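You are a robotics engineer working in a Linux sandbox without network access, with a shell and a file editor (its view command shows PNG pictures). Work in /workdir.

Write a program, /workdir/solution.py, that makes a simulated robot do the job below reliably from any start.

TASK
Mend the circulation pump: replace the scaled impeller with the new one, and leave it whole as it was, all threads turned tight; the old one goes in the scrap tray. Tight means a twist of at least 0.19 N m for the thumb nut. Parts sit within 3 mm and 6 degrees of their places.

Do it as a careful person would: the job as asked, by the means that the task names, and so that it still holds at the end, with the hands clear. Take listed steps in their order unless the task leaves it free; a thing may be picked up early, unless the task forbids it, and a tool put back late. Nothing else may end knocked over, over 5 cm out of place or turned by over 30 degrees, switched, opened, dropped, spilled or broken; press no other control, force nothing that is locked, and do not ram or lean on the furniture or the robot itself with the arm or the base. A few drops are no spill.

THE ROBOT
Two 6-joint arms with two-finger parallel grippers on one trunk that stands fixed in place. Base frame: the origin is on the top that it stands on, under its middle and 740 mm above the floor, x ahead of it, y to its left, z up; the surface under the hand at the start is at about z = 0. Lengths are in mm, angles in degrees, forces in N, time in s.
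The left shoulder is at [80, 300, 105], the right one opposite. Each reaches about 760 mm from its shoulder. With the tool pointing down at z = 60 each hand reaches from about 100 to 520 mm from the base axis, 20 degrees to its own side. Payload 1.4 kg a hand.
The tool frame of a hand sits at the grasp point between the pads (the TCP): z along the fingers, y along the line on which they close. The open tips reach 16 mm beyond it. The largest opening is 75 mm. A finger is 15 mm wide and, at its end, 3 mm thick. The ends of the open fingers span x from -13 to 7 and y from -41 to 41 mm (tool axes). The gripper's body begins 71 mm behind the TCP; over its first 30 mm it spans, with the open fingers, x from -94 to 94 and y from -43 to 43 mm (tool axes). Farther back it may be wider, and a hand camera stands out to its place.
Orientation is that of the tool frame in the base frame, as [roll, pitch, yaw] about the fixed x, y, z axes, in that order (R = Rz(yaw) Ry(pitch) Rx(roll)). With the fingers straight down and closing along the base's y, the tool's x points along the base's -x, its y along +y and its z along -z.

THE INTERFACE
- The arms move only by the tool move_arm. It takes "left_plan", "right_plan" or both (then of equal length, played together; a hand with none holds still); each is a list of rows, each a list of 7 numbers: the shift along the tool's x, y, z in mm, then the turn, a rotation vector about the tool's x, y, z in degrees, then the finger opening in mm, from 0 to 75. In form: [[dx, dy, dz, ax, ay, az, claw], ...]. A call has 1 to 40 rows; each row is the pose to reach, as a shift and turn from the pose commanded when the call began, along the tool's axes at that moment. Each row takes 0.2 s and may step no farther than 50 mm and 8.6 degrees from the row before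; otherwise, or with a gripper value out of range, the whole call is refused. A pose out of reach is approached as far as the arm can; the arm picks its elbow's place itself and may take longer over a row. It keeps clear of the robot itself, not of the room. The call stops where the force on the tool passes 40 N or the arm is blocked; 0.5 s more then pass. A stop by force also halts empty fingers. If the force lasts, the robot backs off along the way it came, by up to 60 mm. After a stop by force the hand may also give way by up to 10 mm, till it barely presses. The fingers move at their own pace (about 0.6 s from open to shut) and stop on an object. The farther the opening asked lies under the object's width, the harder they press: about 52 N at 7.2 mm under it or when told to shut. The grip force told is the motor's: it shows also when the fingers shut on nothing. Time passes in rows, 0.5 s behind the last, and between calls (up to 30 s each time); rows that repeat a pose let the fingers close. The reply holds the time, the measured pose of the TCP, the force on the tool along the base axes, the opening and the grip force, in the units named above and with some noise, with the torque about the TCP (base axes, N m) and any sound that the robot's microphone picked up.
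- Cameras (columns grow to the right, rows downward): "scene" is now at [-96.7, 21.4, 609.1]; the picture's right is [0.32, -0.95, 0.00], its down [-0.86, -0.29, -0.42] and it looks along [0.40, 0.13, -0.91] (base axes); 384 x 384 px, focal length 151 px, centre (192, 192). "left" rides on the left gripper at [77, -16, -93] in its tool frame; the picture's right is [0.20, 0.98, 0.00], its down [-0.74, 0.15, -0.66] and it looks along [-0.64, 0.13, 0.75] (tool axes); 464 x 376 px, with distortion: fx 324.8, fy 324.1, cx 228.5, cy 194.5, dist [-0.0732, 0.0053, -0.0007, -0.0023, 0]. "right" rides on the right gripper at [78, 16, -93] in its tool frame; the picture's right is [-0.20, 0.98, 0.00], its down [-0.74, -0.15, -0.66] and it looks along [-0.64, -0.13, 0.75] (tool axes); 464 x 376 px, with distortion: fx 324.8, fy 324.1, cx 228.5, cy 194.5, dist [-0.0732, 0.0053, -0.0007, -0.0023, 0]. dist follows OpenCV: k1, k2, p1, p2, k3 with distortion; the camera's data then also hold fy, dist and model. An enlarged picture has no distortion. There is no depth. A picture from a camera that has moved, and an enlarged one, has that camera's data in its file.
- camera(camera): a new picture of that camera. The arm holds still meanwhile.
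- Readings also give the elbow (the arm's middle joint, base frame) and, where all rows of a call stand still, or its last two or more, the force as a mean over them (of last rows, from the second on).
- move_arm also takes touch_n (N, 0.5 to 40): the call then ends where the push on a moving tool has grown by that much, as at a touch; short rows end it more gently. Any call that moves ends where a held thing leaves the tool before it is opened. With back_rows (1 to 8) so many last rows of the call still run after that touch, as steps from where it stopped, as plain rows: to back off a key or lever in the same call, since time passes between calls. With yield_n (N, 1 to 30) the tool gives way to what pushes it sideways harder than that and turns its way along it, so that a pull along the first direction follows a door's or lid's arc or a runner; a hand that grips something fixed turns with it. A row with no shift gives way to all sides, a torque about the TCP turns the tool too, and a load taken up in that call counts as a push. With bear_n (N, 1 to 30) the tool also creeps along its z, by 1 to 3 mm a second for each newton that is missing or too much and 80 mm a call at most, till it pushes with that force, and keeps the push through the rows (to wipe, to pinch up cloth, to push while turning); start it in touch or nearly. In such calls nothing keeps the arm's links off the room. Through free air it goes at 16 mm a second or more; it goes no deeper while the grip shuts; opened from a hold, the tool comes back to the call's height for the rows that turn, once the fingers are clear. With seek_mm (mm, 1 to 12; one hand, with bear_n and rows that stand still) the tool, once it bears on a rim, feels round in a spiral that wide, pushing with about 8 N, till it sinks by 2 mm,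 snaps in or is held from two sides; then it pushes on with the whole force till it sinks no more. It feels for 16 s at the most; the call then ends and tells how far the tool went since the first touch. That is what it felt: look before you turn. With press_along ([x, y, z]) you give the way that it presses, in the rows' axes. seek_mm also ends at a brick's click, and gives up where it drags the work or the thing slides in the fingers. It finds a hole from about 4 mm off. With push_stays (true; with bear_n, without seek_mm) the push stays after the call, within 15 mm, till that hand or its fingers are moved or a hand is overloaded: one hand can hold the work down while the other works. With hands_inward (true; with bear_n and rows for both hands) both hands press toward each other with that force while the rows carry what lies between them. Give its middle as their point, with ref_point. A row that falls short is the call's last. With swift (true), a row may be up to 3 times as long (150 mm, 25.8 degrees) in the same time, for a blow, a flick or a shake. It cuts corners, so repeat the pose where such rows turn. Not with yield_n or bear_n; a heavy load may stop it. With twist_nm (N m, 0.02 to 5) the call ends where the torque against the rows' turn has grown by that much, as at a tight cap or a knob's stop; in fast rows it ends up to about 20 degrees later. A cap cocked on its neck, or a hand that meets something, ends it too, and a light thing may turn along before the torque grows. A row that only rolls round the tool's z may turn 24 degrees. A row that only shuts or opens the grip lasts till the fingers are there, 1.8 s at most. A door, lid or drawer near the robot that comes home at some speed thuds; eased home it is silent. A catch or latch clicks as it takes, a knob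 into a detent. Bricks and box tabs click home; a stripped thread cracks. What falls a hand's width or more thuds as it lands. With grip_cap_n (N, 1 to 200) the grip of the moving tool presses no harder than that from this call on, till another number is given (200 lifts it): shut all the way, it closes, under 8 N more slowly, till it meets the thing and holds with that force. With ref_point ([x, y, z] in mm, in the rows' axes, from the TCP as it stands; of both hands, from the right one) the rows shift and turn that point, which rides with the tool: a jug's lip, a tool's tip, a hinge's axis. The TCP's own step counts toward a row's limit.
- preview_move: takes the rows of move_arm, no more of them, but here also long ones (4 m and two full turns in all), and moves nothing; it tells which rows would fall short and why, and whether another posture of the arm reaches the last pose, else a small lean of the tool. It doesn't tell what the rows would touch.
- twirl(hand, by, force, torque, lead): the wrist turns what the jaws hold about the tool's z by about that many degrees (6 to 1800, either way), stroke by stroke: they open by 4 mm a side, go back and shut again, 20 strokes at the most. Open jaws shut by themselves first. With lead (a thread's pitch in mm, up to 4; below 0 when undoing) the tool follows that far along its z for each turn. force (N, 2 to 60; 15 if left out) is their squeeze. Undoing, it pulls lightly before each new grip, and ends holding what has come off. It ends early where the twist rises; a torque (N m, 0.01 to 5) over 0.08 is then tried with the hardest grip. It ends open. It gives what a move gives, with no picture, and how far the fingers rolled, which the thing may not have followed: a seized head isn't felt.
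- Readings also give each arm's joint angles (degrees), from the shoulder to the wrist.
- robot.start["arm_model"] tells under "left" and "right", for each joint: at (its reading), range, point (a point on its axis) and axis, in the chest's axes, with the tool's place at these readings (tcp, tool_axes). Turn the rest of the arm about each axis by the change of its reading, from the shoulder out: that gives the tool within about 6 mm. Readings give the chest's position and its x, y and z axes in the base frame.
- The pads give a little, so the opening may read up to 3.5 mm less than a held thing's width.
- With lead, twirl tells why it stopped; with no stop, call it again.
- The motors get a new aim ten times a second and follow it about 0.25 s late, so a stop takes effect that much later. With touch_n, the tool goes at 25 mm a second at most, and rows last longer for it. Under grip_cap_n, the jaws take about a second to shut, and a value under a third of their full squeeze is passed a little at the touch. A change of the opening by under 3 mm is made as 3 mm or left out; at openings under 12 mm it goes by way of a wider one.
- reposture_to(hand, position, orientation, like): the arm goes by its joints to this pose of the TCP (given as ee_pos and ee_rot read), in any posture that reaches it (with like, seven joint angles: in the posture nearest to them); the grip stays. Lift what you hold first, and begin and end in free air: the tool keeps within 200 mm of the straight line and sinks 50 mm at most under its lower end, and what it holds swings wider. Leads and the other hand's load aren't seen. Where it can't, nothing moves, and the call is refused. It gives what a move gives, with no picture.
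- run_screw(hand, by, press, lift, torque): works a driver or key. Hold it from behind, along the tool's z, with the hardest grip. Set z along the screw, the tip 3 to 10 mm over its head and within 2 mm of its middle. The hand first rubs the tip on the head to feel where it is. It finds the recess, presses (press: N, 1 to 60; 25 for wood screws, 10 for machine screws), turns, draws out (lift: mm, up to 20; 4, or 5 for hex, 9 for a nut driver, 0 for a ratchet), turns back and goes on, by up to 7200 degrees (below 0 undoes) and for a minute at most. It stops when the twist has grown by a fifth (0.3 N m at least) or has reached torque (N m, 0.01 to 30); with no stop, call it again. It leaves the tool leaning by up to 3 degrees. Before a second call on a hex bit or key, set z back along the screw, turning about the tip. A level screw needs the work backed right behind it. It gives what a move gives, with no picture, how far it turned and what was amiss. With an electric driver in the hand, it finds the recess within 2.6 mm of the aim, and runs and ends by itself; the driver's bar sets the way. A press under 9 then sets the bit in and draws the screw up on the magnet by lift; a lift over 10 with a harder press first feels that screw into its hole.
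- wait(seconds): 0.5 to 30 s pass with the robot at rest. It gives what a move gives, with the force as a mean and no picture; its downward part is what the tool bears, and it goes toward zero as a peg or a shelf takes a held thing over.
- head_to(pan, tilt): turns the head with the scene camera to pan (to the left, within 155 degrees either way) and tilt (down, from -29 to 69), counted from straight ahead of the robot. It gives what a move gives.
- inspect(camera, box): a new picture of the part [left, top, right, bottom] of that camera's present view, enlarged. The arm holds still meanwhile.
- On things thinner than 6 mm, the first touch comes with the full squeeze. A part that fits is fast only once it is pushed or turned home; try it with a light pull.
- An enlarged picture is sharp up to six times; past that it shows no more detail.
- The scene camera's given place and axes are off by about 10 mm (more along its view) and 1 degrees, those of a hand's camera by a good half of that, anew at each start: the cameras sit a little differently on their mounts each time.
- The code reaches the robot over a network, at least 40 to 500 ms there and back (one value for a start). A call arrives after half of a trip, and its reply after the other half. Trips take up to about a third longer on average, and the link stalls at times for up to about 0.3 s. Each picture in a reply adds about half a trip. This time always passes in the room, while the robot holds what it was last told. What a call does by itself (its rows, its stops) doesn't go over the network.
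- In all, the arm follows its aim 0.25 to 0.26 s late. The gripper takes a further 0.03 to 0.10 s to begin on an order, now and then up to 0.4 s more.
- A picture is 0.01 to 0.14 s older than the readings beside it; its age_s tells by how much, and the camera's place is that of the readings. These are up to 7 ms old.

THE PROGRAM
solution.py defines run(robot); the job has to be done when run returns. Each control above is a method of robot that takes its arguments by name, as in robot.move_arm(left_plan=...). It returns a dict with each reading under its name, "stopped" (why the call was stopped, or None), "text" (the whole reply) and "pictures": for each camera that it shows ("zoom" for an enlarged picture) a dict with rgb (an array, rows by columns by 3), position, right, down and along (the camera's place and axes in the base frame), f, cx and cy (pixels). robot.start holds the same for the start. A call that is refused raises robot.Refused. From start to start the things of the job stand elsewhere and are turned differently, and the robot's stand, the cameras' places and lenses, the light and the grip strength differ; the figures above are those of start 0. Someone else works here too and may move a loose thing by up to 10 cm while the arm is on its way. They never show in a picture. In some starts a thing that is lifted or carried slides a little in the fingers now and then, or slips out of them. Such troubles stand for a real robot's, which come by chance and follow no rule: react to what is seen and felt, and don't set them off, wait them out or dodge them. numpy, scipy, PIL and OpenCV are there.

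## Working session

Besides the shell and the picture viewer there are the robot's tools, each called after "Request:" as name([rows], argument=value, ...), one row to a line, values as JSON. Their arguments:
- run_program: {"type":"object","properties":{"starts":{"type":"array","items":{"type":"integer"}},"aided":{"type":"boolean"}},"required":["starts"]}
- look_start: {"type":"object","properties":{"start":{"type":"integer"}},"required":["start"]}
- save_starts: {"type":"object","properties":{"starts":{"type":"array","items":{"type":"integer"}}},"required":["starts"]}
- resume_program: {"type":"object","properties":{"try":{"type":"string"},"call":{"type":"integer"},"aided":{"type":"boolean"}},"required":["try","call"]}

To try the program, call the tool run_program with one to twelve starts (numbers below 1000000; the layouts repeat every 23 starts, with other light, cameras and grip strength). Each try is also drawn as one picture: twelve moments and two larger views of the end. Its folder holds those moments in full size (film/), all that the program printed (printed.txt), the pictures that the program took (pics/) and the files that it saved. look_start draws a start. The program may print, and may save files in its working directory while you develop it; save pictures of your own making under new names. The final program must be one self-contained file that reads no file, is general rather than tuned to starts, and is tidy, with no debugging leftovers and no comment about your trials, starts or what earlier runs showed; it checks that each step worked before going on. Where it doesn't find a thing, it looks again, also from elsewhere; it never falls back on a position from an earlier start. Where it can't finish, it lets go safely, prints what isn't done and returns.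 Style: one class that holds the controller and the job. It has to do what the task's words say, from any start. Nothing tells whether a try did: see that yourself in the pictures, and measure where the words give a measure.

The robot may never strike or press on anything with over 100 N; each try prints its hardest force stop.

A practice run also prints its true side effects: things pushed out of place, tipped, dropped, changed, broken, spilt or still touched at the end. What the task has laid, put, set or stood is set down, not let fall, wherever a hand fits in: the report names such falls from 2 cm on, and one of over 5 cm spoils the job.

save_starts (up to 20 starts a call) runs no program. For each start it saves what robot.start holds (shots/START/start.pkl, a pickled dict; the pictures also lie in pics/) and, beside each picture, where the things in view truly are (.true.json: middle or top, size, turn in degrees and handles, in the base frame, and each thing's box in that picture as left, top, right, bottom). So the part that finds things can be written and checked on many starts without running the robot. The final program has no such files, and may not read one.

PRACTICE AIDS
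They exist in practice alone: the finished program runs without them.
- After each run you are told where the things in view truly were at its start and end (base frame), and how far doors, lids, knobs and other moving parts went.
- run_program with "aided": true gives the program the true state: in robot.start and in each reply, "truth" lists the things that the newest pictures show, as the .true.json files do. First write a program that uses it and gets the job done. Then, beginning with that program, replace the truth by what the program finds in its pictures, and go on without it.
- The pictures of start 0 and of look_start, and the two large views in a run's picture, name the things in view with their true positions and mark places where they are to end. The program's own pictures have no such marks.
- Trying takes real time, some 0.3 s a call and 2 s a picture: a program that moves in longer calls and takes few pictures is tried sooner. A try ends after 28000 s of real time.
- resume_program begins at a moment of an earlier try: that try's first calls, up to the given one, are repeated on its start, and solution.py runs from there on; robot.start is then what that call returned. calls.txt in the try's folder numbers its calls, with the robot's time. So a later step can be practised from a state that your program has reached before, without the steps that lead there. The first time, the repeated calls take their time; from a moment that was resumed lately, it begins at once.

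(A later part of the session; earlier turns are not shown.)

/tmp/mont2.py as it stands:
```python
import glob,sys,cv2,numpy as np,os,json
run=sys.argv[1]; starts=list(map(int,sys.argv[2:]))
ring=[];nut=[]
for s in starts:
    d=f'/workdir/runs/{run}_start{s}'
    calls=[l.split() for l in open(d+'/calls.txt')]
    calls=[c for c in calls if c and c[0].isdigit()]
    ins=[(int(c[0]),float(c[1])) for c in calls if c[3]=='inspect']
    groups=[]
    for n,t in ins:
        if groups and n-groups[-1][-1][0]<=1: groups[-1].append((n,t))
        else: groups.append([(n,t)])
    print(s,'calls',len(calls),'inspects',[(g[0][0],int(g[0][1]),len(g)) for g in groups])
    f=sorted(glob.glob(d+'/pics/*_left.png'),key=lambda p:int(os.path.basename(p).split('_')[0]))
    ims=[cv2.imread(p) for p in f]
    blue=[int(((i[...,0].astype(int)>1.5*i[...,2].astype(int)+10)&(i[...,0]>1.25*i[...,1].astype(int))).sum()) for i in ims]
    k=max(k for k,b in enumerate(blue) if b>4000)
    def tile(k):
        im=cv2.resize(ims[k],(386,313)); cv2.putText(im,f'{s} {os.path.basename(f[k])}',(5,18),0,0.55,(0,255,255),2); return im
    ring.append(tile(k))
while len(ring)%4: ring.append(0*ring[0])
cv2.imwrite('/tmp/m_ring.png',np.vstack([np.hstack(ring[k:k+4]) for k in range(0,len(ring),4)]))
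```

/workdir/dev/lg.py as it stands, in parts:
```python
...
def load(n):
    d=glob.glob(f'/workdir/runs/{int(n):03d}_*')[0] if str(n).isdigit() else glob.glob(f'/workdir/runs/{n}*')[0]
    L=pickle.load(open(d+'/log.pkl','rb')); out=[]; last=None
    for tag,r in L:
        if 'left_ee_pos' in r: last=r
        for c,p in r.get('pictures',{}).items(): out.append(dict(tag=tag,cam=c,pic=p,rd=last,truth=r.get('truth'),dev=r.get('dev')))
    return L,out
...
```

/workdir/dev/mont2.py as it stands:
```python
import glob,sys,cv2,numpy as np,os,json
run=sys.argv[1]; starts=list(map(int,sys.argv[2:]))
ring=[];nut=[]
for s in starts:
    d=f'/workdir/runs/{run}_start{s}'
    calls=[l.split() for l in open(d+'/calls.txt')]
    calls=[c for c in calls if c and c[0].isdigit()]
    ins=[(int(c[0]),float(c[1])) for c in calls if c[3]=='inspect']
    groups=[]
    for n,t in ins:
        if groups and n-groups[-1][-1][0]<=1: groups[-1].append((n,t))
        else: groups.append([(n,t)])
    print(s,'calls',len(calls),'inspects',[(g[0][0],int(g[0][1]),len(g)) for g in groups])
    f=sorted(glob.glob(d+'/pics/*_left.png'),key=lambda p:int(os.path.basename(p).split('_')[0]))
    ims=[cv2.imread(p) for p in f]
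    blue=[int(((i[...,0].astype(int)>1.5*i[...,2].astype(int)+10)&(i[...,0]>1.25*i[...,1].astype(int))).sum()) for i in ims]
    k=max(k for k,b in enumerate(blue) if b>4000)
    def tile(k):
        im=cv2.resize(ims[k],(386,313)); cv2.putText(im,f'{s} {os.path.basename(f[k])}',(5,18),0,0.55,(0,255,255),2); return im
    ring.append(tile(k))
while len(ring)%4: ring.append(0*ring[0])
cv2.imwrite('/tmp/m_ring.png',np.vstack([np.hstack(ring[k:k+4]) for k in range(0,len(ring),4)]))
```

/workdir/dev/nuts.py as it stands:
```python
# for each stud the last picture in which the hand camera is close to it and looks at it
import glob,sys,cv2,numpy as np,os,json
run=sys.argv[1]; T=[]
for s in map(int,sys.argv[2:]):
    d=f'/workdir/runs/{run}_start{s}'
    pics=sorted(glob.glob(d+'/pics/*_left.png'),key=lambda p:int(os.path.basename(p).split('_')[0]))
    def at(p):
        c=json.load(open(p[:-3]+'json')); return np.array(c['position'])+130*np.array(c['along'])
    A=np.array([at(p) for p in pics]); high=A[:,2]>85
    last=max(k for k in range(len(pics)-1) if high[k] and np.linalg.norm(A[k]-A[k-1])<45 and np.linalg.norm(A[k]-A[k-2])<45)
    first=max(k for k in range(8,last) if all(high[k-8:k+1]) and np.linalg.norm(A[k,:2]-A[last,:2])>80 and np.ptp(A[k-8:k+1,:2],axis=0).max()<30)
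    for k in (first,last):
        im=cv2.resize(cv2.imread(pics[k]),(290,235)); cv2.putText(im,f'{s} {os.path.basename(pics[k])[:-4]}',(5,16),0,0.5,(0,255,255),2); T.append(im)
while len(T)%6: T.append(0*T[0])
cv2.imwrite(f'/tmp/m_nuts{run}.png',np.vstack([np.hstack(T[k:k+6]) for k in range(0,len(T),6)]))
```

Request:
run_program(starts=[159,160,161,162,163,164,165,166,167,168,169,170], aided=false)

```text
start 159: the program ran to its end; ended at 980 s after 704 calls; force stops 0; side effects: none; picture: runs/034_start159/film.png
truly, at the start (base frame, mm): pump motor middle [390.0, 160.0, 57.0], turned -126.0 degrees; new impeller middle [476.0, 376.0, 18.0], turned -116.0 degrees; pump cover middle [386.0, 163.0, 105.0], turned -126.0 degrees; thumb nut middle [427.0, 218.0, 109.0], turned -126.0 degrees; thumb nut middle [346.0, 109.0, 109.0], turned -126.0 degrees; scrap top [244.0, -18.0, 4.0], turned -165.0 degrees; parts tray middle [583.0, 390.0, 6.0], turned -116.0 degrees; scrap tray middle [244.0, -18.0, 13.0], turned -165.0 degrees; leaflet middle [590.0, -25.0, 133.0], turned -135.0 degrees
truly, at the end (base frame, mm): pump motor middle [390.0, 160.0, 57.0], turned -126.0 degrees; new impeller middle [386.0, 163.0, 82.0], turned -150.0 degrees; pump cover middle [387.0, 163.0, 105.0], turned -126.0 degrees; thumb nut middle [426.0, 218.0, 109.0], turned 72.0 degrees; thumb nut middle [346.0, 108.0, 109.0], turned 127.0 degrees; scaled impeller middle [245.0, -17.0, 18.0], turned -163.0 degrees; scrap top [244.0, -18.0, 4.0], turned -165.0 degrees; scrap tray middle [244.0, -18.0, 13.0], turned -165.0 degrees; leaflet middle [590.0, -25.0, 133.0], turned -135.0 degrees

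start 160: the program ran to its end; ended at 1211 s after 780 calls; force stops 0; side effects: none; picture: runs/034_start160/film.png
truly, at the start (base frame, mm): pump motor middle [370.0, 240.0, 57.0], turned 172.0 degrees; guide ring middle [370.0, 245.0, 88.0], turned 172.0 degrees; pump cover middle [370.0, 245.0, 105.0], turned 172.0 degrees; thumb nut middle [438.0, 235.0, 109.0], turned 172.0 degrees; thumb nut middle [303.0, 255.0, 109.0], turned 172.0 degrees; scaled impeller middle [370.0, 245.0, 82.0], turned 172.0 degrees; scrap top [296.0, 13.0, 4.0], turned -115.0 degrees; scrap tray middle [296.0, 13.0, 13.0], turned -115.0 degrees; parts tray middle [646.0, 431.0, 6.0], turned -136.0 degrees; leaflet middle [626.0, 11.0, 133.0], turned -135.0 degrees
truly, at the end (base frame, mm): pump motor middle [370.0, 240.0, 57.0], turned 172.0 degrees; pump cover middle [371.0, 246.0, 105.0], turned 172.0 degrees; thumb nut middle [438.0, 235.0, 109.0], turned 155.0 degrees; thumb nut middle [303.0, 255.0, 109.0], turned 45.0 degrees; scaled impeller middle [295.0, 13.0, 18.0], turned 130.0 degrees; scrap top [296.0, 13.0, 4.0], turned -115.0 degrees; scrap tray middle [296.0, 13.0, 13.0], turned -115.0 degrees; leaflet middle [626.0, 11.0, 133.0], turned -135.0 degrees

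start 161: the program ran to its end; ended at 1181 s after 747 calls; force stops 0; side effects: none; picture: runs/034_start161/film.png
truly, at the start (base frame, mm): pump motor middle [293.0, 203.0, 57.0], turned -136.0 degrees; new impeller middle [437.0, 347.0, 18.0], turned -122.0 degrees; pump cover middle [290.0, 207.0, 105.0], turned -136.0 degrees; thumb nut middle [338.0, 254.0, 109.0], turned -136.0 degrees; thumb nut middle [241.0, 159.0, 109.0], turned -136.0 degrees; scrap top [222.0, -49.0, 4.0], turned -98.0 degrees; parts tray middle [545.0, 351.0, 6.0], turned -122.0 degrees; leaflet middle [520.0, -95.0, 133.0], turned -135.0 degrees; scrap tray middle [222.0, -49.0, 13.0], turned -98.0 degrees
truly, at the end (base frame, mm): pump motor middle [292.0, 206.0, 57.0], turned -133.0 degrees; new impeller middle [288.0, 209.0, 82.0], turned -150.0 degrees; pump cover middle [288.0, 209.0, 105.0], turned -133.0 degrees; thumb nut middle [335.0, 259.0, 109.0], turned 101.0 degrees; thumb nut middle [241.0, 160.0, 109.0], turned 113.0 degrees; scaled impeller middle [224.0, -50.0, 18.0], turned -177.0 degrees; scrap top [222.0, -49.0, 4.0], turned -98.0 degrees; leaflet middle [520.0, -95.0, 133.0], turned -135.0 degrees; scrap tray middle [222.0, -49.0, 13.0], turned -98.0 degrees; parts tray middle [545.0, 351.0, 6.0], turned -122.0 degrees

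start 162: the program ran to its end; ended at 1150 s after 880 calls; force stops 0; side effects: none; picture: runs/034_start162/film.png
truly, at the start (base frame, mm): pump motor middle [378.0, 119.0, 57.0], turned -115.0 degrees; new impeller middle [500.0, 359.0, 18.0], turned -133.0 degrees; pump cover middle [373.0, 121.0, 105.0], turned -115.0 degrees; thumb nut middle [402.0, 183.0, 109.0], turned -115.0 degrees; thumb nut middle [345.0, 60.0, 109.0], turned -115.0 degrees; scrap top [215.0, -67.0, 4.0], turned -155.0 degrees; parts tray middle [607.0, 342.0, 6.0], turned -133.0 degrees; leaflet middle [499.0, -105.0, 133.0], turned -133.0 degrees; scrap tray middle [215.0, -67.0, 13.0], turned -155.0 degrees
truly, at the end (base frame, mm): pump motor middle [377.0, 119.0, 57.0], turned -115.0 degrees; pump cover middle [373.0, 121.0, 105.0], turned -115.0 degrees; thumb nut middle [402.0, 183.0, 109.0], turned -138.0 degrees; thumb nut middle [344.0, 60.0, 109.0], turned 142.0 degrees; scaled impeller middle [216.0, -66.0, 18.0], turned -151.0 degrees; scrap top [215.0, -67.0, 4.0], turned -155.0 degrees; leaflet middle [499.0, -105.0, 133.0], turned -133.0 degrees; scrap tray middle [215.0, -67.0, 13.0], turned -155.0 degrees

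start 163: the program ran to its end; ended at 1080 s after 716 calls; force stops 0; side effects: none; picture: runs/034_start163/film.png
truly, at the start (base frame, mm): pump motor middle [282.0, 84.0, 57.0], turned -139.0 degrees; new impeller middle [432.0, 337.0, 18.0], turned -135.0 degrees; pump cover middle [279.0, 88.0, 105.0], turned -139.0 degrees; thumb nut middle [331.0, 132.0, 109.0], turned -139.0 degrees; thumb nut middle [227.0, 44.0, 109.0], turned -139.0 degrees; scrap top [167.0, -79.0, 4.0], turned -133.0 degrees; parts tray middle [538.0, 315.0, 6.0], turned -135.0 degrees; scrap tray middle [167.0, -79.0, 13.0], turned -133.0 degrees; leaflet middle [520.0, -95.0, 133.0], turned -135.0 degrees
truly, at the end (base frame, mm): pump motor middle [282.0, 84.0, 57.0], turned -140.0 degrees; new impeller middle [279.0, 88.0, 82.0], turned 176.0 degrees; pump cover middle [279.0, 87.0, 105.0], turned -140.0 degrees; thumb nut middle [331.0, 132.0, 109.0], turned 117.0 degrees; thumb nut middle [227.0, 44.0, 109.0], turned 118.0 degrees; scaled impeller middle [169.0, -80.0, 18.0], turned -170.0 degrees; scrap top [167.0, -79.0, 4.0], turned -133.0 degrees; leaflet middle [520.0, -95.0, 133.0], turned -135.0 degrees; scrap tray middle [167.0, -79.0, 13.0], turned -133.0 degrees; parts tray middle [538.0, 315.0, 6.0], turned -135.0 degrees

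start 164: the program ran to its end; ended at 1271 s after 725 calls; force stops 0; side effects: none; picture: runs/034_start164/film.png
truly, at the start (base frame, mm): pump motor middle [387.0, 246.0, 57.0], turned 167.0 degrees; new impeller middle [478.0, 432.0, 18.0], turned -135.0 degrees; pump cover middle [389.0, 251.0, 105.0], turned 167.0 degrees; thumb nut middle [322.0, 267.0, 109.0], turned 167.0 degrees; scrap top [192.0, 21.0, 4.0], turned -137.0 degrees; scrap tray middle [192.0, 21.0, 13.0], turned -137.0 degrees; leaflet middle [555.0, 11.0, 133.0], turned -135.0 degrees
truly, at the end (base frame, mm): pump motor middle [387.0, 247.0, 57.0], turned 167.0 degrees; new impeller middle [389.0, 251.0, 82.0], turned -161.0 degrees; pump cover middle [388.0, 251.0, 105.0], turned 167.0 degrees; thumb nut middle [322.0, 267.0, 109.0], turned 55.0 degrees; scaled impeller middle [192.0, 22.0, 18.0], turned 109.0 degrees; scrap top [192.0, 21.0, 4.0], turned -137.0 degrees; scrap tray middle [192.0, 21.0, 13.0], turned -137.0 degrees; leaflet middle [555.0, 11.0, 133.0], turned -135.0 degrees; parts tray middle [584.0, 412.0, 6.0], turned -135.0 degrees

start 165: the program ran to its end; ended at 1269 s after 718 calls; force stops 0; side effects: none; picture: runs/034_start165/film.png
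truly, at the start (base frame, mm): pump motor middle [297.0, 275.0, 57.0], turned -136.0 degrees; new impeller middle [450.0, 411.0, 18.0], turned -133.0 degrees; pump cover middle [293.0, 278.0, 105.0], turned -136.0 degrees; thumb nut middle [342.0, 325.0, 109.0], turned -136.0 degrees; thumb nut middle [244.0, 231.0, 109.0], turned -136.0 degrees; scrap top [183.0, 67.0, 4.0], turned -44.0 degrees; parts tray middle [556.0, 393.0, 6.0], turned -133.0 degrees; scrap tray middle [183.0, 67.0, 13.0], turned -44.0 degrees; leaflet middle [520.0, -25.0, 133.0], turned -135.0 degrees
truly, at the end (base frame, mm): pump motor middle [296.0, 275.0, 57.0], turned -135.0 degrees; new impeller middle [293.0, 278.0, 82.0], turned -153.0 degrees; pump cover middle [293.0, 278.0, 105.0], turned -135.0 degrees; thumb nut middle [244.0, 231.0, 109.0], turned 87.0 degrees; scaled impeller middle [185.0, 65.0, 18.0], turned 164.0 degrees; scrap top [183.0, 67.0, 4.0], turned -44.0 degrees; leaflet middle [520.0, -25.0, 133.0], turned -135.0 degrees; parts tray middle [556.0, 393.0, 6.0], turned -133.0 degrees; scrap tray middle [183.0, 67.0, 13.0], turned -44.0 degrees

start 166: the program ran to its end; ended at 1231 s after 752 calls; force stops 0; side effects: none; picture: runs/034_start166/film.png
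truly, at the start (base frame, mm): pump motor middle [331.0, 176.0, 57.0], turned -166.0 degrees; new impeller middle [468.0, 423.0, 18.0], turned -134.0 degrees; pump cover middle [330.0, 181.0, 105.0], turned -166.0 degrees; thumb nut middle [396.0, 197.0, 109.0], turned -166.0 degrees; thumb nut middle [264.0, 164.0, 109.0], turned -166.0 degrees; scrap top [166.0, -19.0, 4.0], turned -131.0 degrees; parts tray middle [575.0, 402.0, 6.0], turned -134.0 degrees; leaflet middle [520.0, -25.0, 133.0], turned -135.0 degrees; scrap tray middle [166.0, -19.0, 13.0], turned -131.0 degrees
truly, at the end (base frame, mm): pump motor middle [331.0, 175.0, 57.0], turned -165.0 degrees; new impeller middle [330.0, 180.0, 82.0], turned -175.0 degrees; pump cover middle [330.0, 180.0, 105.0], turned -165.0 degrees; thumb nut middle [396.0, 197.0, 109.0], turned 44.0 degrees; thumb nut middle [264.0, 163.0, 109.0], turned 51.0 degrees; scaled impeller middle [164.0, -19.0, 18.0], turned 152.0 degrees; scrap top [166.0, -19.0, 4.0], turned -131.0 degrees; leaflet middle [520.0, -25.0, 133.0], turned -135.0 degrees; scrap tray middle [166.0, -19.0, 13.0], turned -131.0 degrees; parts tray middle [575.0, 402.0, 6.0], turned -134.0 degrees

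start 167: the program ran to its end; ended at 1095 s after 734 calls; force stops 0; side effects: none; picture: runs/034_start167/film.png
truly, at the start (base frame, mm): pump motor middle [426.0, 143.0, 57.0], turned -121.0 degrees; new impeller middle [479.0, 375.0, 18.0], turned -125.0 degrees; pump cover middle [422.0, 145.0, 105.0], turned -121.0 degrees; thumb nut middle [457.0, 203.0, 109.0], turned -121.0 degrees; thumb nut middle [387.0, 87.0, 109.0], turned -121.0 degrees; scrap top [237.0, 2.0, 4.0], turned -174.0 degrees; parts tray middle [587.0, 372.0, 6.0], turned -125.0 degrees; scrap tray middle [237.0, 2.0, 13.0], turned -174.0 degrees; leaflet middle [555.0, -60.0, 133.0], turned -135.0 degrees
truly, at the end (base frame, mm): pump motor middle [426.0, 142.0, 57.0], turned -121.0 degrees; new impeller middle [422.0, 145.0, 82.0], turned -158.0 degrees; pump cover middle [422.0, 145.0, 105.0], turned -120.0 degrees; thumb nut middle [388.0, 86.0, 109.0], turned 133.0 degrees; scaled impeller middle [236.0, 1.0, 18.0], turned -158.0 degrees; scrap top [237.0, 2.0, 4.0], turned -174.0 degrees; scrap tray middle [237.0, 2.0, 13.0], turned -174.0 degrees; leaflet middle [555.0, -60.0, 133.0], turned -135.0 degrees

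start 168: the program ran to its end; ended at 1264 s after 742 calls; force stops 0; side effects: none; picture: runs/034_start168/film.png
truly, at the start (base frame, mm): pump motor middle [287.0, 265.0, 57.0], turned -73.0 degrees; new impeller middle [123.0, 503.0, 18.0], turned -84.0 degrees; pump cover middle [282.0, 264.0, 105.0], turned -74.0 degrees; thumb nut middle [302.0, 199.0, 109.0], turned -73.0 degrees; scrap top [220.0, 69.0, 4.0], turned -90.0 degrees; leaflet middle [485.0, 300.0, 133.0], turned -90.0 degrees; scrap tray middle [220.0, 69.0, 13.0], turned -90.0 degrees; parts tray middle [206.0, 573.0, 6.0], turned -84.0 degrees
truly, at the end (base frame, mm): pump motor middle [287.0, 266.0, 57.0], turned -74.0 degrees; new impeller middle [282.0, 264.0, 82.0], turned -169.0 degrees; pump cover middle [282.0, 264.0, 105.0], turned -73.0 degrees; thumb nut middle [263.0, 329.0, 109.0], turned 167.0 degrees; thumb nut middle [301.0, 199.0, 109.0], turned -144.0 degrees; scaled impeller middle [219.0, 69.0, 18.0], turned -118.0 degrees; scrap top [220.0, 69.0, 4.0], turned -90.0 degrees; parts tray middle [206.0, 573.0, 6.0], turned -84.0 degrees; leaflet middle [485.0, 300.0, 133.0], turned -90.0 degrees; scrap tray middle [220.0, 69.0, 13.0], turned -90.0 degrees

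start 169: the program ran to its end; ended at 981 s after 731 calls; force stops 0; side effects: none; picture: runs/034_start169/film.png
truly, at the start (base frame, mm): pump motor middle [298.0, 202.0, 57.0], turned -161.0 degrees; new impeller middle [455.0, 422.0, 18.0], turned -128.0 degrees; pump cover middle [297.0, 206.0, 105.0], turned -161.0 degrees; thumb nut middle [361.0, 228.0, 109.0], turned -161.0 degrees; thumb nut middle [232.0, 184.0, 109.0], turned -161.0 degrees; scrap top [179.0, 4.0, 4.0], turned -141.0 degrees; parts tray middle [563.0, 414.0, 6.0], turned -128.0 degrees; leaflet middle [520.0, -25.0, 133.0], turned -135.0 degrees; scrap tray middle [179.0, 4.0, 13.0], turned -141.0 degrees
truly, at the end (base frame, mm): pump motor middle [298.0, 202.0, 57.0], turned -161.0 degrees; new impeller middle [296.0, 206.0, 82.0], turned -166.0 degrees; pump cover middle [296.0, 206.0, 105.0], turned -161.0 degrees; thumb nut middle [232.0, 184.0, 109.0], turned 89.0 degrees; scaled impeller middle [180.0, 4.0, 18.0], turned 153.0 degrees; scrap top [179.0, 4.0, 4.0], turned -141.0 degrees; leaflet middle [520.0, -25.0, 133.0], turned -135.0 degrees; scrap tray middle [179.0, 4.0, 13.0], turned -141.0 degrees; parts tray middle [563.0, 414.0, 6.0], turned -128.0 degrees

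start 170: the program ran to its end; ended at 1026 s after 773 calls; force stops 0; side effects: none; picture: runs/034_start170/film.png
truly, at the start (base frame, mm): pump motor middle [280.0, 113.0, 57.0], turned -101.0 degrees; new impeller middle [280.0, 316.0, 18.0], turned -91.0 degrees; pump cover middle [276.0, 114.0, 105.0], turned -101.0 degrees; thumb nut middle [288.0, 181.0, 109.0], turned -101.0 degrees; thumb nut middle [263.0, 47.0, 109.0], turned -101.0 degrees; scrap top [399.0, -205.0, 4.0], turned -95.0 degrees; parts tray middle [371.0, 374.0, 6.0], turned -91.0 degrees; scrap tray middle [399.0, -205.0, 13.0], turned -95.0 degrees; leaflet middle [635.0, 50.0, 133.0], turned -90.0 degrees
truly, at the end (base frame, mm): pump motor middle [280.0, 113.0, 57.0], turned -102.0 degrees; pump cover middle [276.0, 115.0, 105.0], turned -102.0 degrees; thumb nut middle [290.0, 181.0, 109.0], turned 86.0 degrees; thumb nut middle [261.0, 48.0, 109.0], turned -153.0 degrees; scaled impeller middle [372.0, -160.0, 18.0], turned -116.0 degrees; scrap top [399.0, -205.0, 4.0], turned -95.0 degrees; scrap tray middle [399.0, -205.0, 13.0], turned -95.0 degrees; parts tray middle [371.0, 374.0, 6.0], turned -91.0 degrees; leaflet middle [635.0, 50.0, 133.0], turned -90.0 degrees
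```

```bash
cd /workdir; export OMP_NUM_THREADS=1; S="159 160 161 162 163 164 165 166 167 168 169 170"; python dev/mont2.py 034 $S; python dev/nuts.py 034 $S; wc -c runs/034_start*/printed.txt | tail -1
```

```text
159 calls 704 inspects [(3, 4, 6), (28, 92, 1)]
160 calls 780 inspects [(3, 5, 6), (28, 96, 1), (514, 781, 1), (548, 836, 1)]
161 calls 747 inspects [(3, 5, 6), (29, 100, 1)]
162 calls 880 inspects [(3, 4, 8), (30, 93, 1), (718, 912, 1), (755, 960, 1), (760, 972, 1)]
163 calls 716 inspects [(3, 5, 6), (28, 97, 1)]
164 calls 725 inspects [(3, 5, 6), (28, 102, 1)]
165 calls 718 inspects [(3, 6, 6), (28, 103, 1)]
166 calls 752 inspects [(3, 5, 6), (29, 102, 1)]
167 calls 734 inspects [(3, 5, 6), (28, 96, 1)]
168 calls 742 inspects [(3, 6, 12), (18, 25, 12), (52, 128, 1)]
169 calls 731 inspects [(3, 4, 6), (12, 15, 6), (36, 99, 1)]
170 calls 773 inspects [(3, 4, 8), (30, 89, 1), (618, 812, 1), (657, 858, 1)]
0 total
```

View /tmp/m_ring.png

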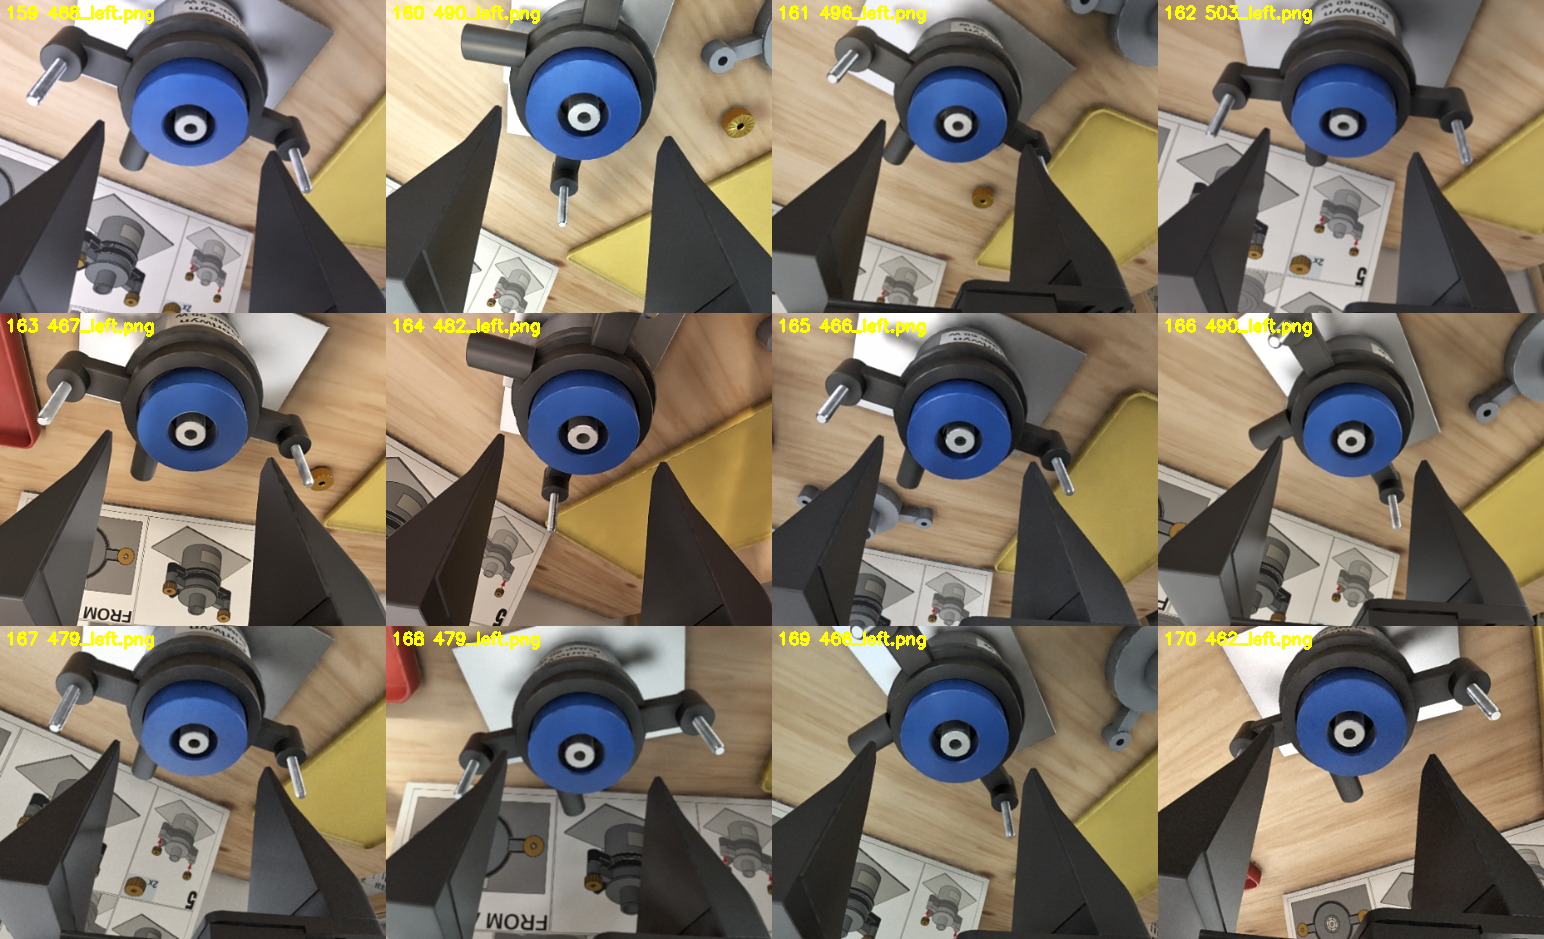

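View /tmp/m_nuts034.png

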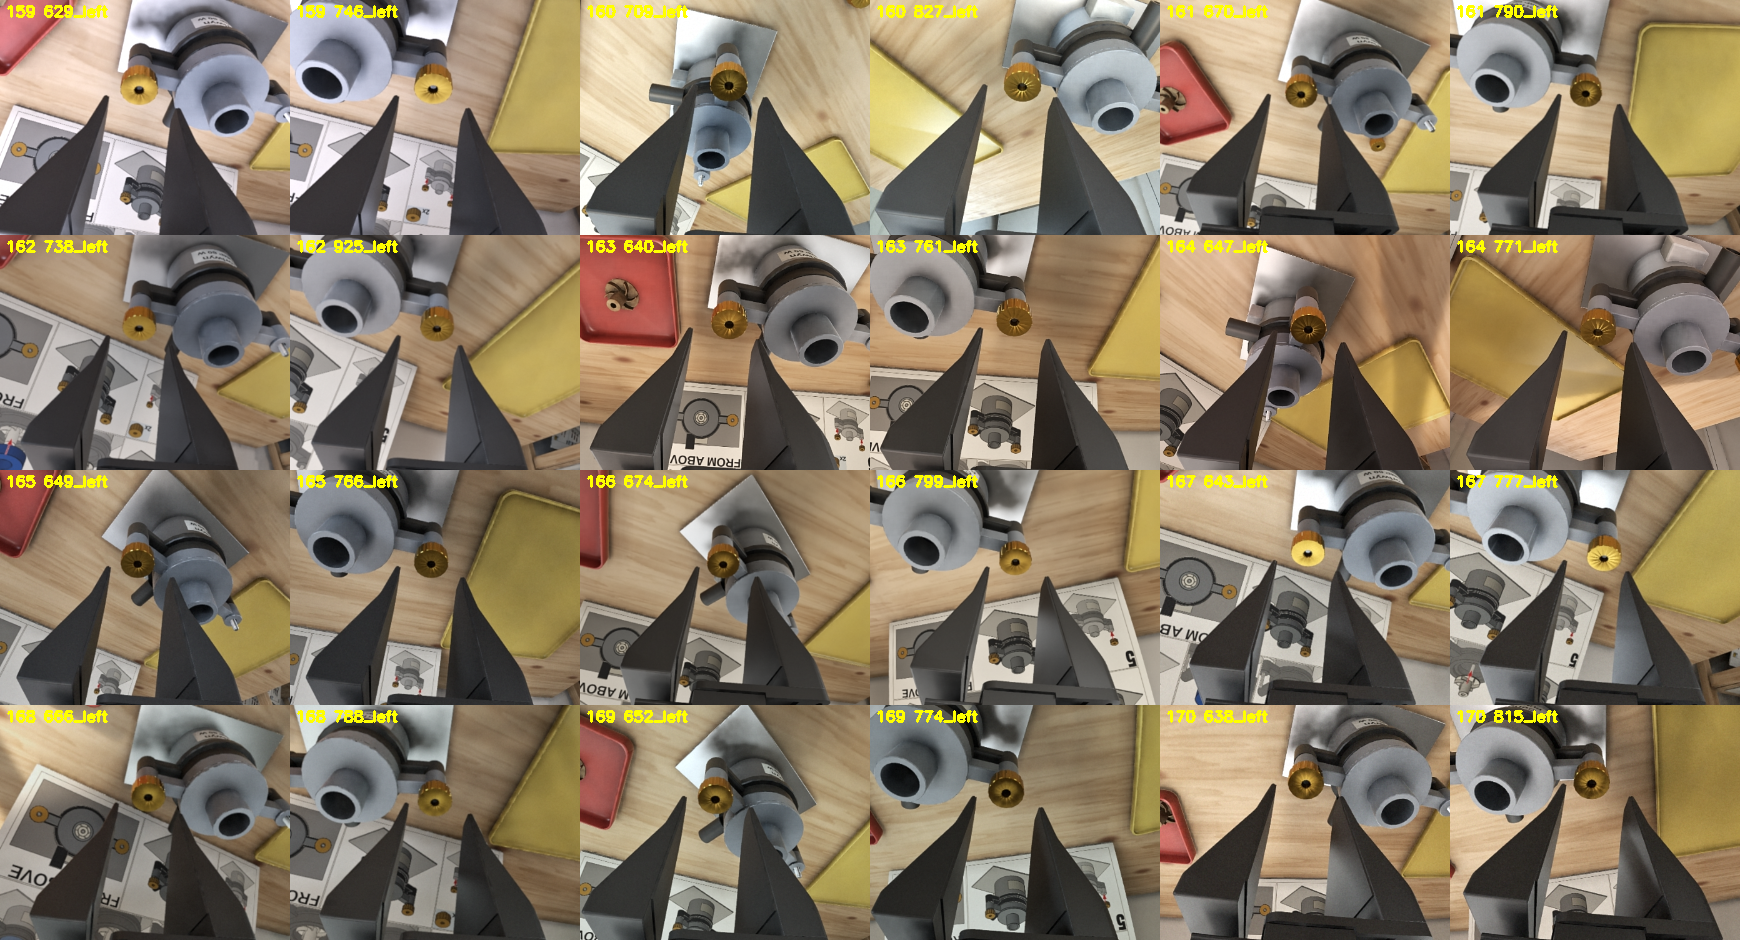

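```bash
cd /workdir; cat > dev/around.py <<'EOF'
import sys,os,cv2,numpy as np,glob
def files(run,s):
    return sorted(glob.glob(f'/workdir/runs/{run}_start{s}/pics/*.png'),key=lambda p:int(os.path.basename(p).split('_')[0]))
run=sys.argv[1]; T=[]
for s in map(int,sys.argv[2:]):
    F=files(run,s); z=[k for k,p in enumerate(F) if 'zoom' in p and int(os.path.basename(p).split('_')[0])>150]
    keep=sorted({j for k in z for j in (k-3,k-2,k-1,k)})
    row=[]
    for k in keep[:12]:
        im=cv2.resize(cv2.imread(F[k]),(290,235)); cv2.putText(im,f'{s} {os.path.basename(F[k])[:-4]}',(5,16),0,0.5,(0,255,255),2); row.append(im)
    T+=row
while len(T)%6: T.append(0*T[0])
cv2.imwrite('/tmp/s.png',np.vstack([np.hstack(T[k:k+6]) for k in range(0,len(T),6)]))
EOF
python dev/around.py 034 160 162 170
```

```text
(no output)
```

View /tmp/s.png

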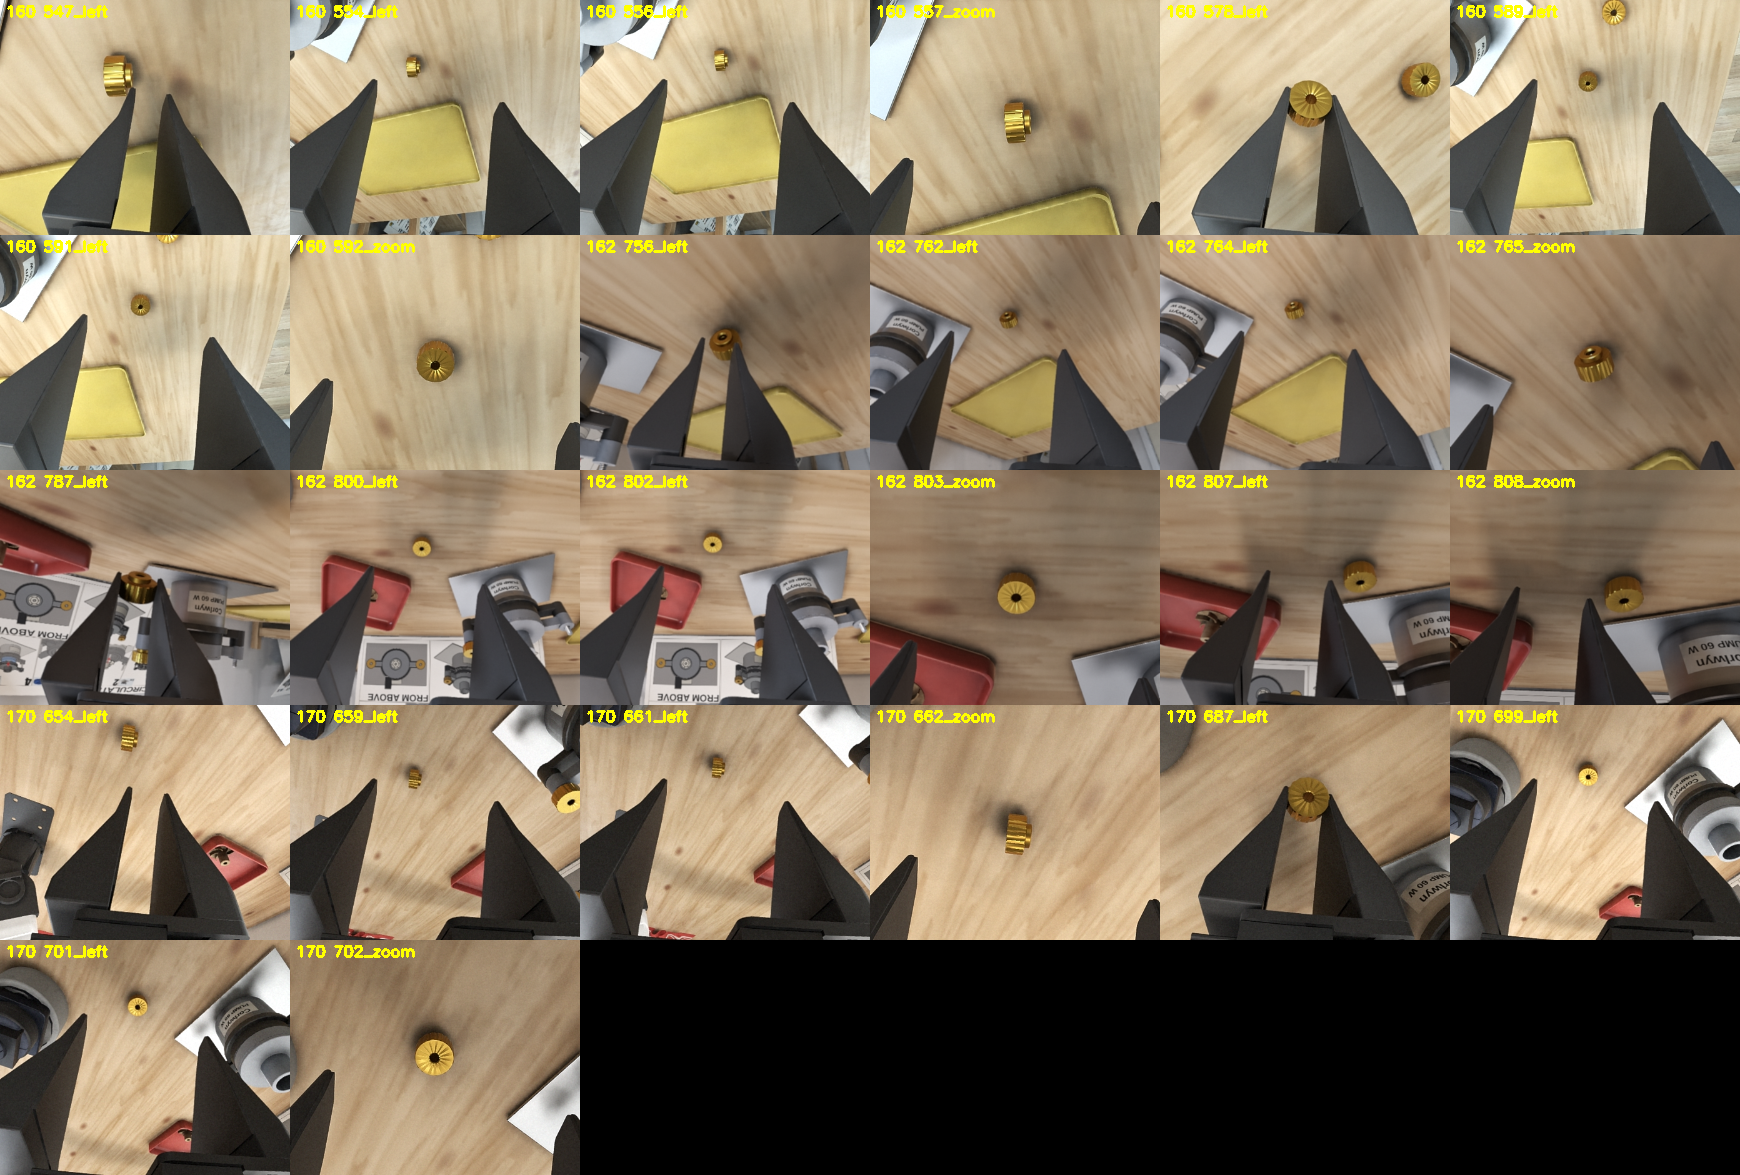

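```bash
cd /workdir; python - <<'EOF'
import sys,os,cv2,numpy as np,glob,json
def files(run,s):
    return sorted(glob.glob(f'/workdir/runs/{run}_start{s}/pics/*_left.png'),key=lambda p:int(os.path.basename(p).split('_')[0]))
T=[]
for s,n in ((160,547),(162,756),(170,654),(159,545),(163,555)):
    F=files('034',s); k=max(i for i,p in enumerate(F) if int(os.path.basename(p).split('_')[0])<=n)
    if s in (159,163):
        low=[i for i,p in enumerate(F) if json.load(open(p[:-3]+'json'))['position'][2]<135]; k=low[-1]+1
    for p in F[k-2:k+1]:
        c=json.load(open(p[:-3]+'json')); print(s,os.path.basename(p),c['position'],c['along'])
        im=cv2.resize(cv2.imread(p)[40:300,100:380],(350,325)); cv2.putText(im,f'{s} {os.path.basename(p)[:-4]}',(5,16),0,0.5,(0,255,255),2); T.append(im)
cv2.imwrite('/tmp/s.png',np.hstack([np.vstack(T[k:k+3]) for k in range(0,len(T),3)]))
EOF
sed -n '498,512p' runs/034_start160/calls.txt | tr '\n' ';'; echo; sed -n '702,716p' runs/034_start162/calls.txt | tr '\n' ';'; echo; sed -n '602,616p' runs/034_start170/calls.txt | tr '\n' ';'
```

```text
160 536_left.png [348.1, 351.5, 138.9] [0.5993, 0.3219, -0.733]
160 540_left.png [348.2, 352.2, 109.4] [0.5995, 0.3191, -0.734]
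160 547_left.png [347.2, 352.1, 135.3] [0.5958, 0.3259, -0.734]
162 742_left.png [219.4, 266.4, 126.1] [0.7544, 0.0696, -0.6527]
162 749_left.png [219.3, 265.9, 96.8] [0.7516, 0.0713, -0.6558]
162 756_left.png [216.6, 265.9, 126.5] [0.7572, 0.0811, -0.6481]
170 645_left.png [111.1, 17.4, 112.4] [0.3291, -0.5947, -0.7335]
170 652_left.png [110.3, 15.1, 137.8] [0.3311, -0.5708, -0.7515]
170 654_left.png [108.5, 20.4, 228.6] [0.3488, -0.6232, -0.6999]
159 639_left.png [123.9, 176.9, 97.4] [0.5067, -0.5996, -0.6196]
159 645_left.png [124.5, 176.9, 125.7] [0.507, -0.5978, -0.6209]
159 647_left.png [347.6, 274.3, 233.6] [0.6528, -0.454, -0.6065]
163 651_left.png [231.4, 335.4, 97.7] [0.6715, 0.3517, -0.6522]
163 657_left.png [231.3, 334.3, 127.8] [0.6589, 0.3519, -0.6648]
163 659_left.png [260.0, 198.2, 237.8] [0.5998, -0.4453, -0.6649]
498 762.8 s camera;499 764.2 s move_arm;500 765.3 s move_arm;501 766.5 s move_arm;502 767.7 s move_arm;503 769.5 s move_arm;504 771.4 s move_arm;505 771.6 s camera;506 773.1 s move_arm;507 774.6 s move_arm;508 775.8 s move_arm;509 777.0 s move_arm;510 779.2 s move_arm;511 779.4 s camera;512 780.8 s move_arm;
702 896.7 s camera;703 897.8 s move_arm;704 898.8 s move_arm;705 899.8 s move_arm;706 900.8 s move_arm;707 901.9 s move_arm;708 903.5 s move_arm;709 903.6 s camera;710 905.0 s move_arm;711 906.5 s move_arm;712 907.4 s move_arm;713 909.3 s move_arm;714 910.3 s move_arm;715 910.4 s camera;716 911.5 s move_arm;
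602 797.7 s move_arm;603 798.7 s move_arm;604 799.6 s move_arm;605 800.6 s move_arm;606 802.2 s move_arm;607 803.5 s move_arm;608 803.6 s camera;609 805.5 s move_arm;610 805.6 s camera;611 806.8 s move_arm;612 808.1 s move_arm;613 809.1 s move_arm;614 810.5 s move_arm;615 810.6 s camera;616 811.7 s move_arm;
```

View /tmp/s.png

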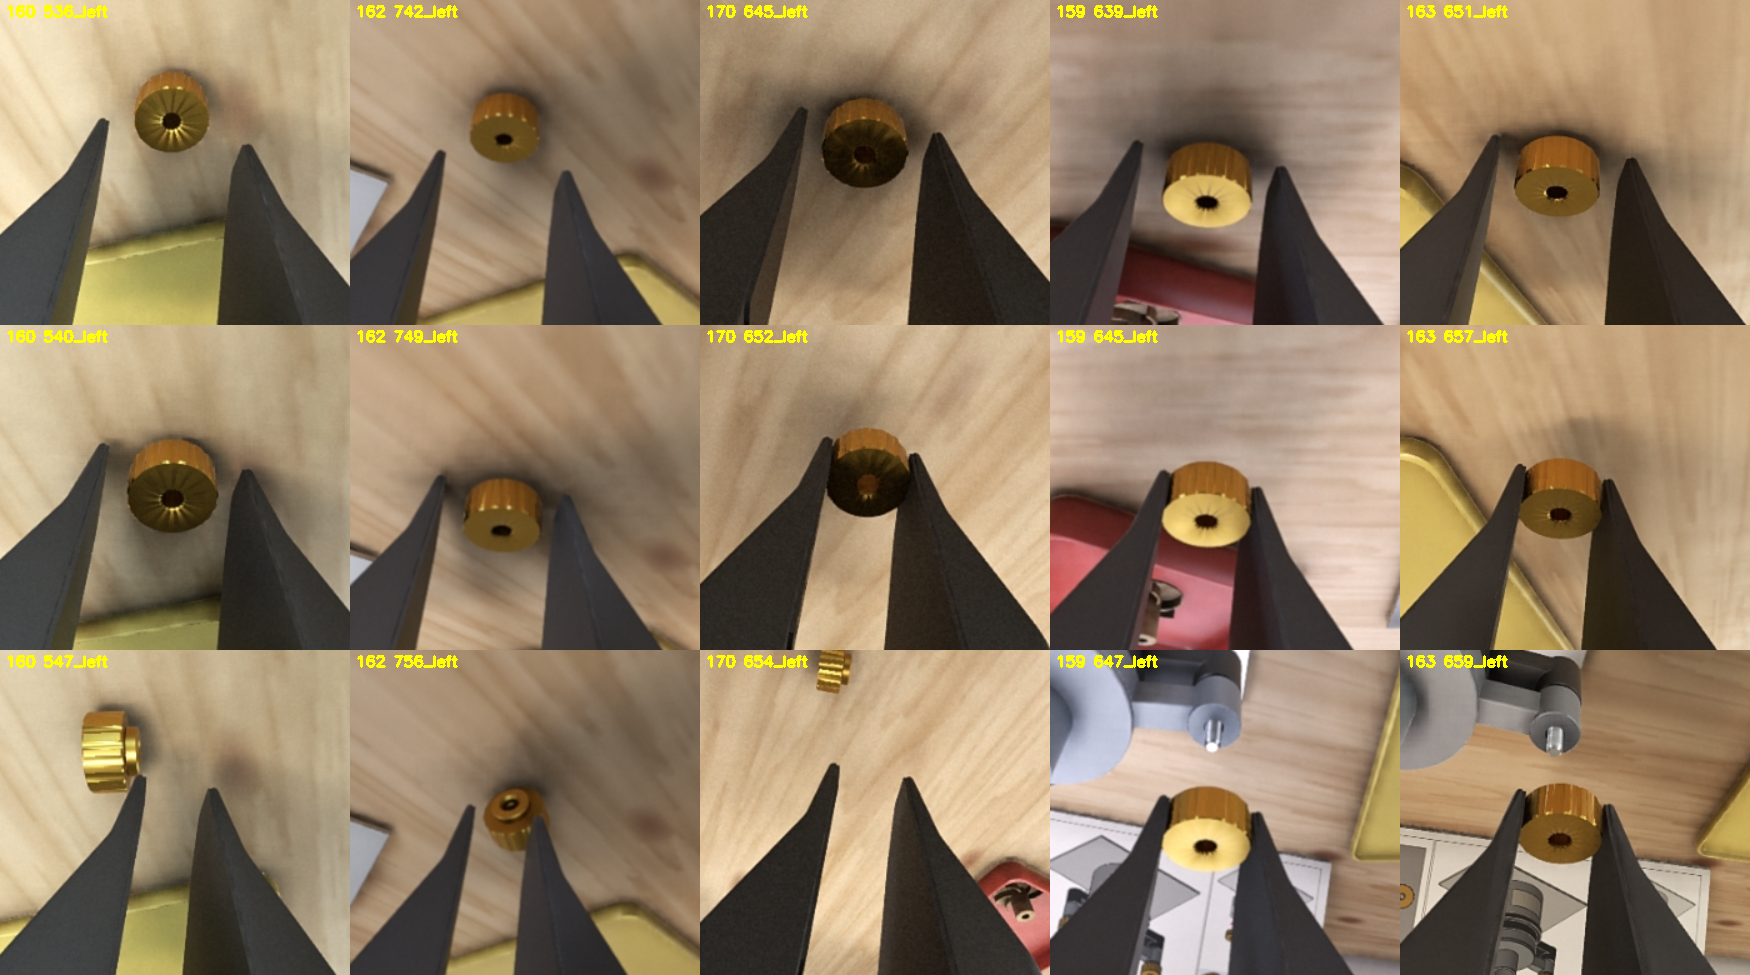

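```bash
cd /workdir; cmp solution.py dev/solution_run034.py && echo same; grep -nE "open\(|pickle|truth|import os|print\(|sleep|#" solution.py | cut -c1-140; grep -c "^class " solution.py; tail -5 solution.py
```

```text
same
155:# Colours as log(red / green) and log(blue / green), with their tolerances.
207:    # ---- kinematics
303:    # ---- motion
394:    # ---- pictures
470:    # ---- outline fitting
659:    # ---- searching
711:    # ---- what is where
775:    # ---- looking
1102:    # ---- planning
1280:    # ---- handling
1538:    # ---- threads
1601:    # ---- the job
1685:                    print(f"Stopped: {trouble}. Not done: {', '.join(name for name, _ in series[k:])}.")
1
                    break


def run(robot):
    Job(robot).work()
```

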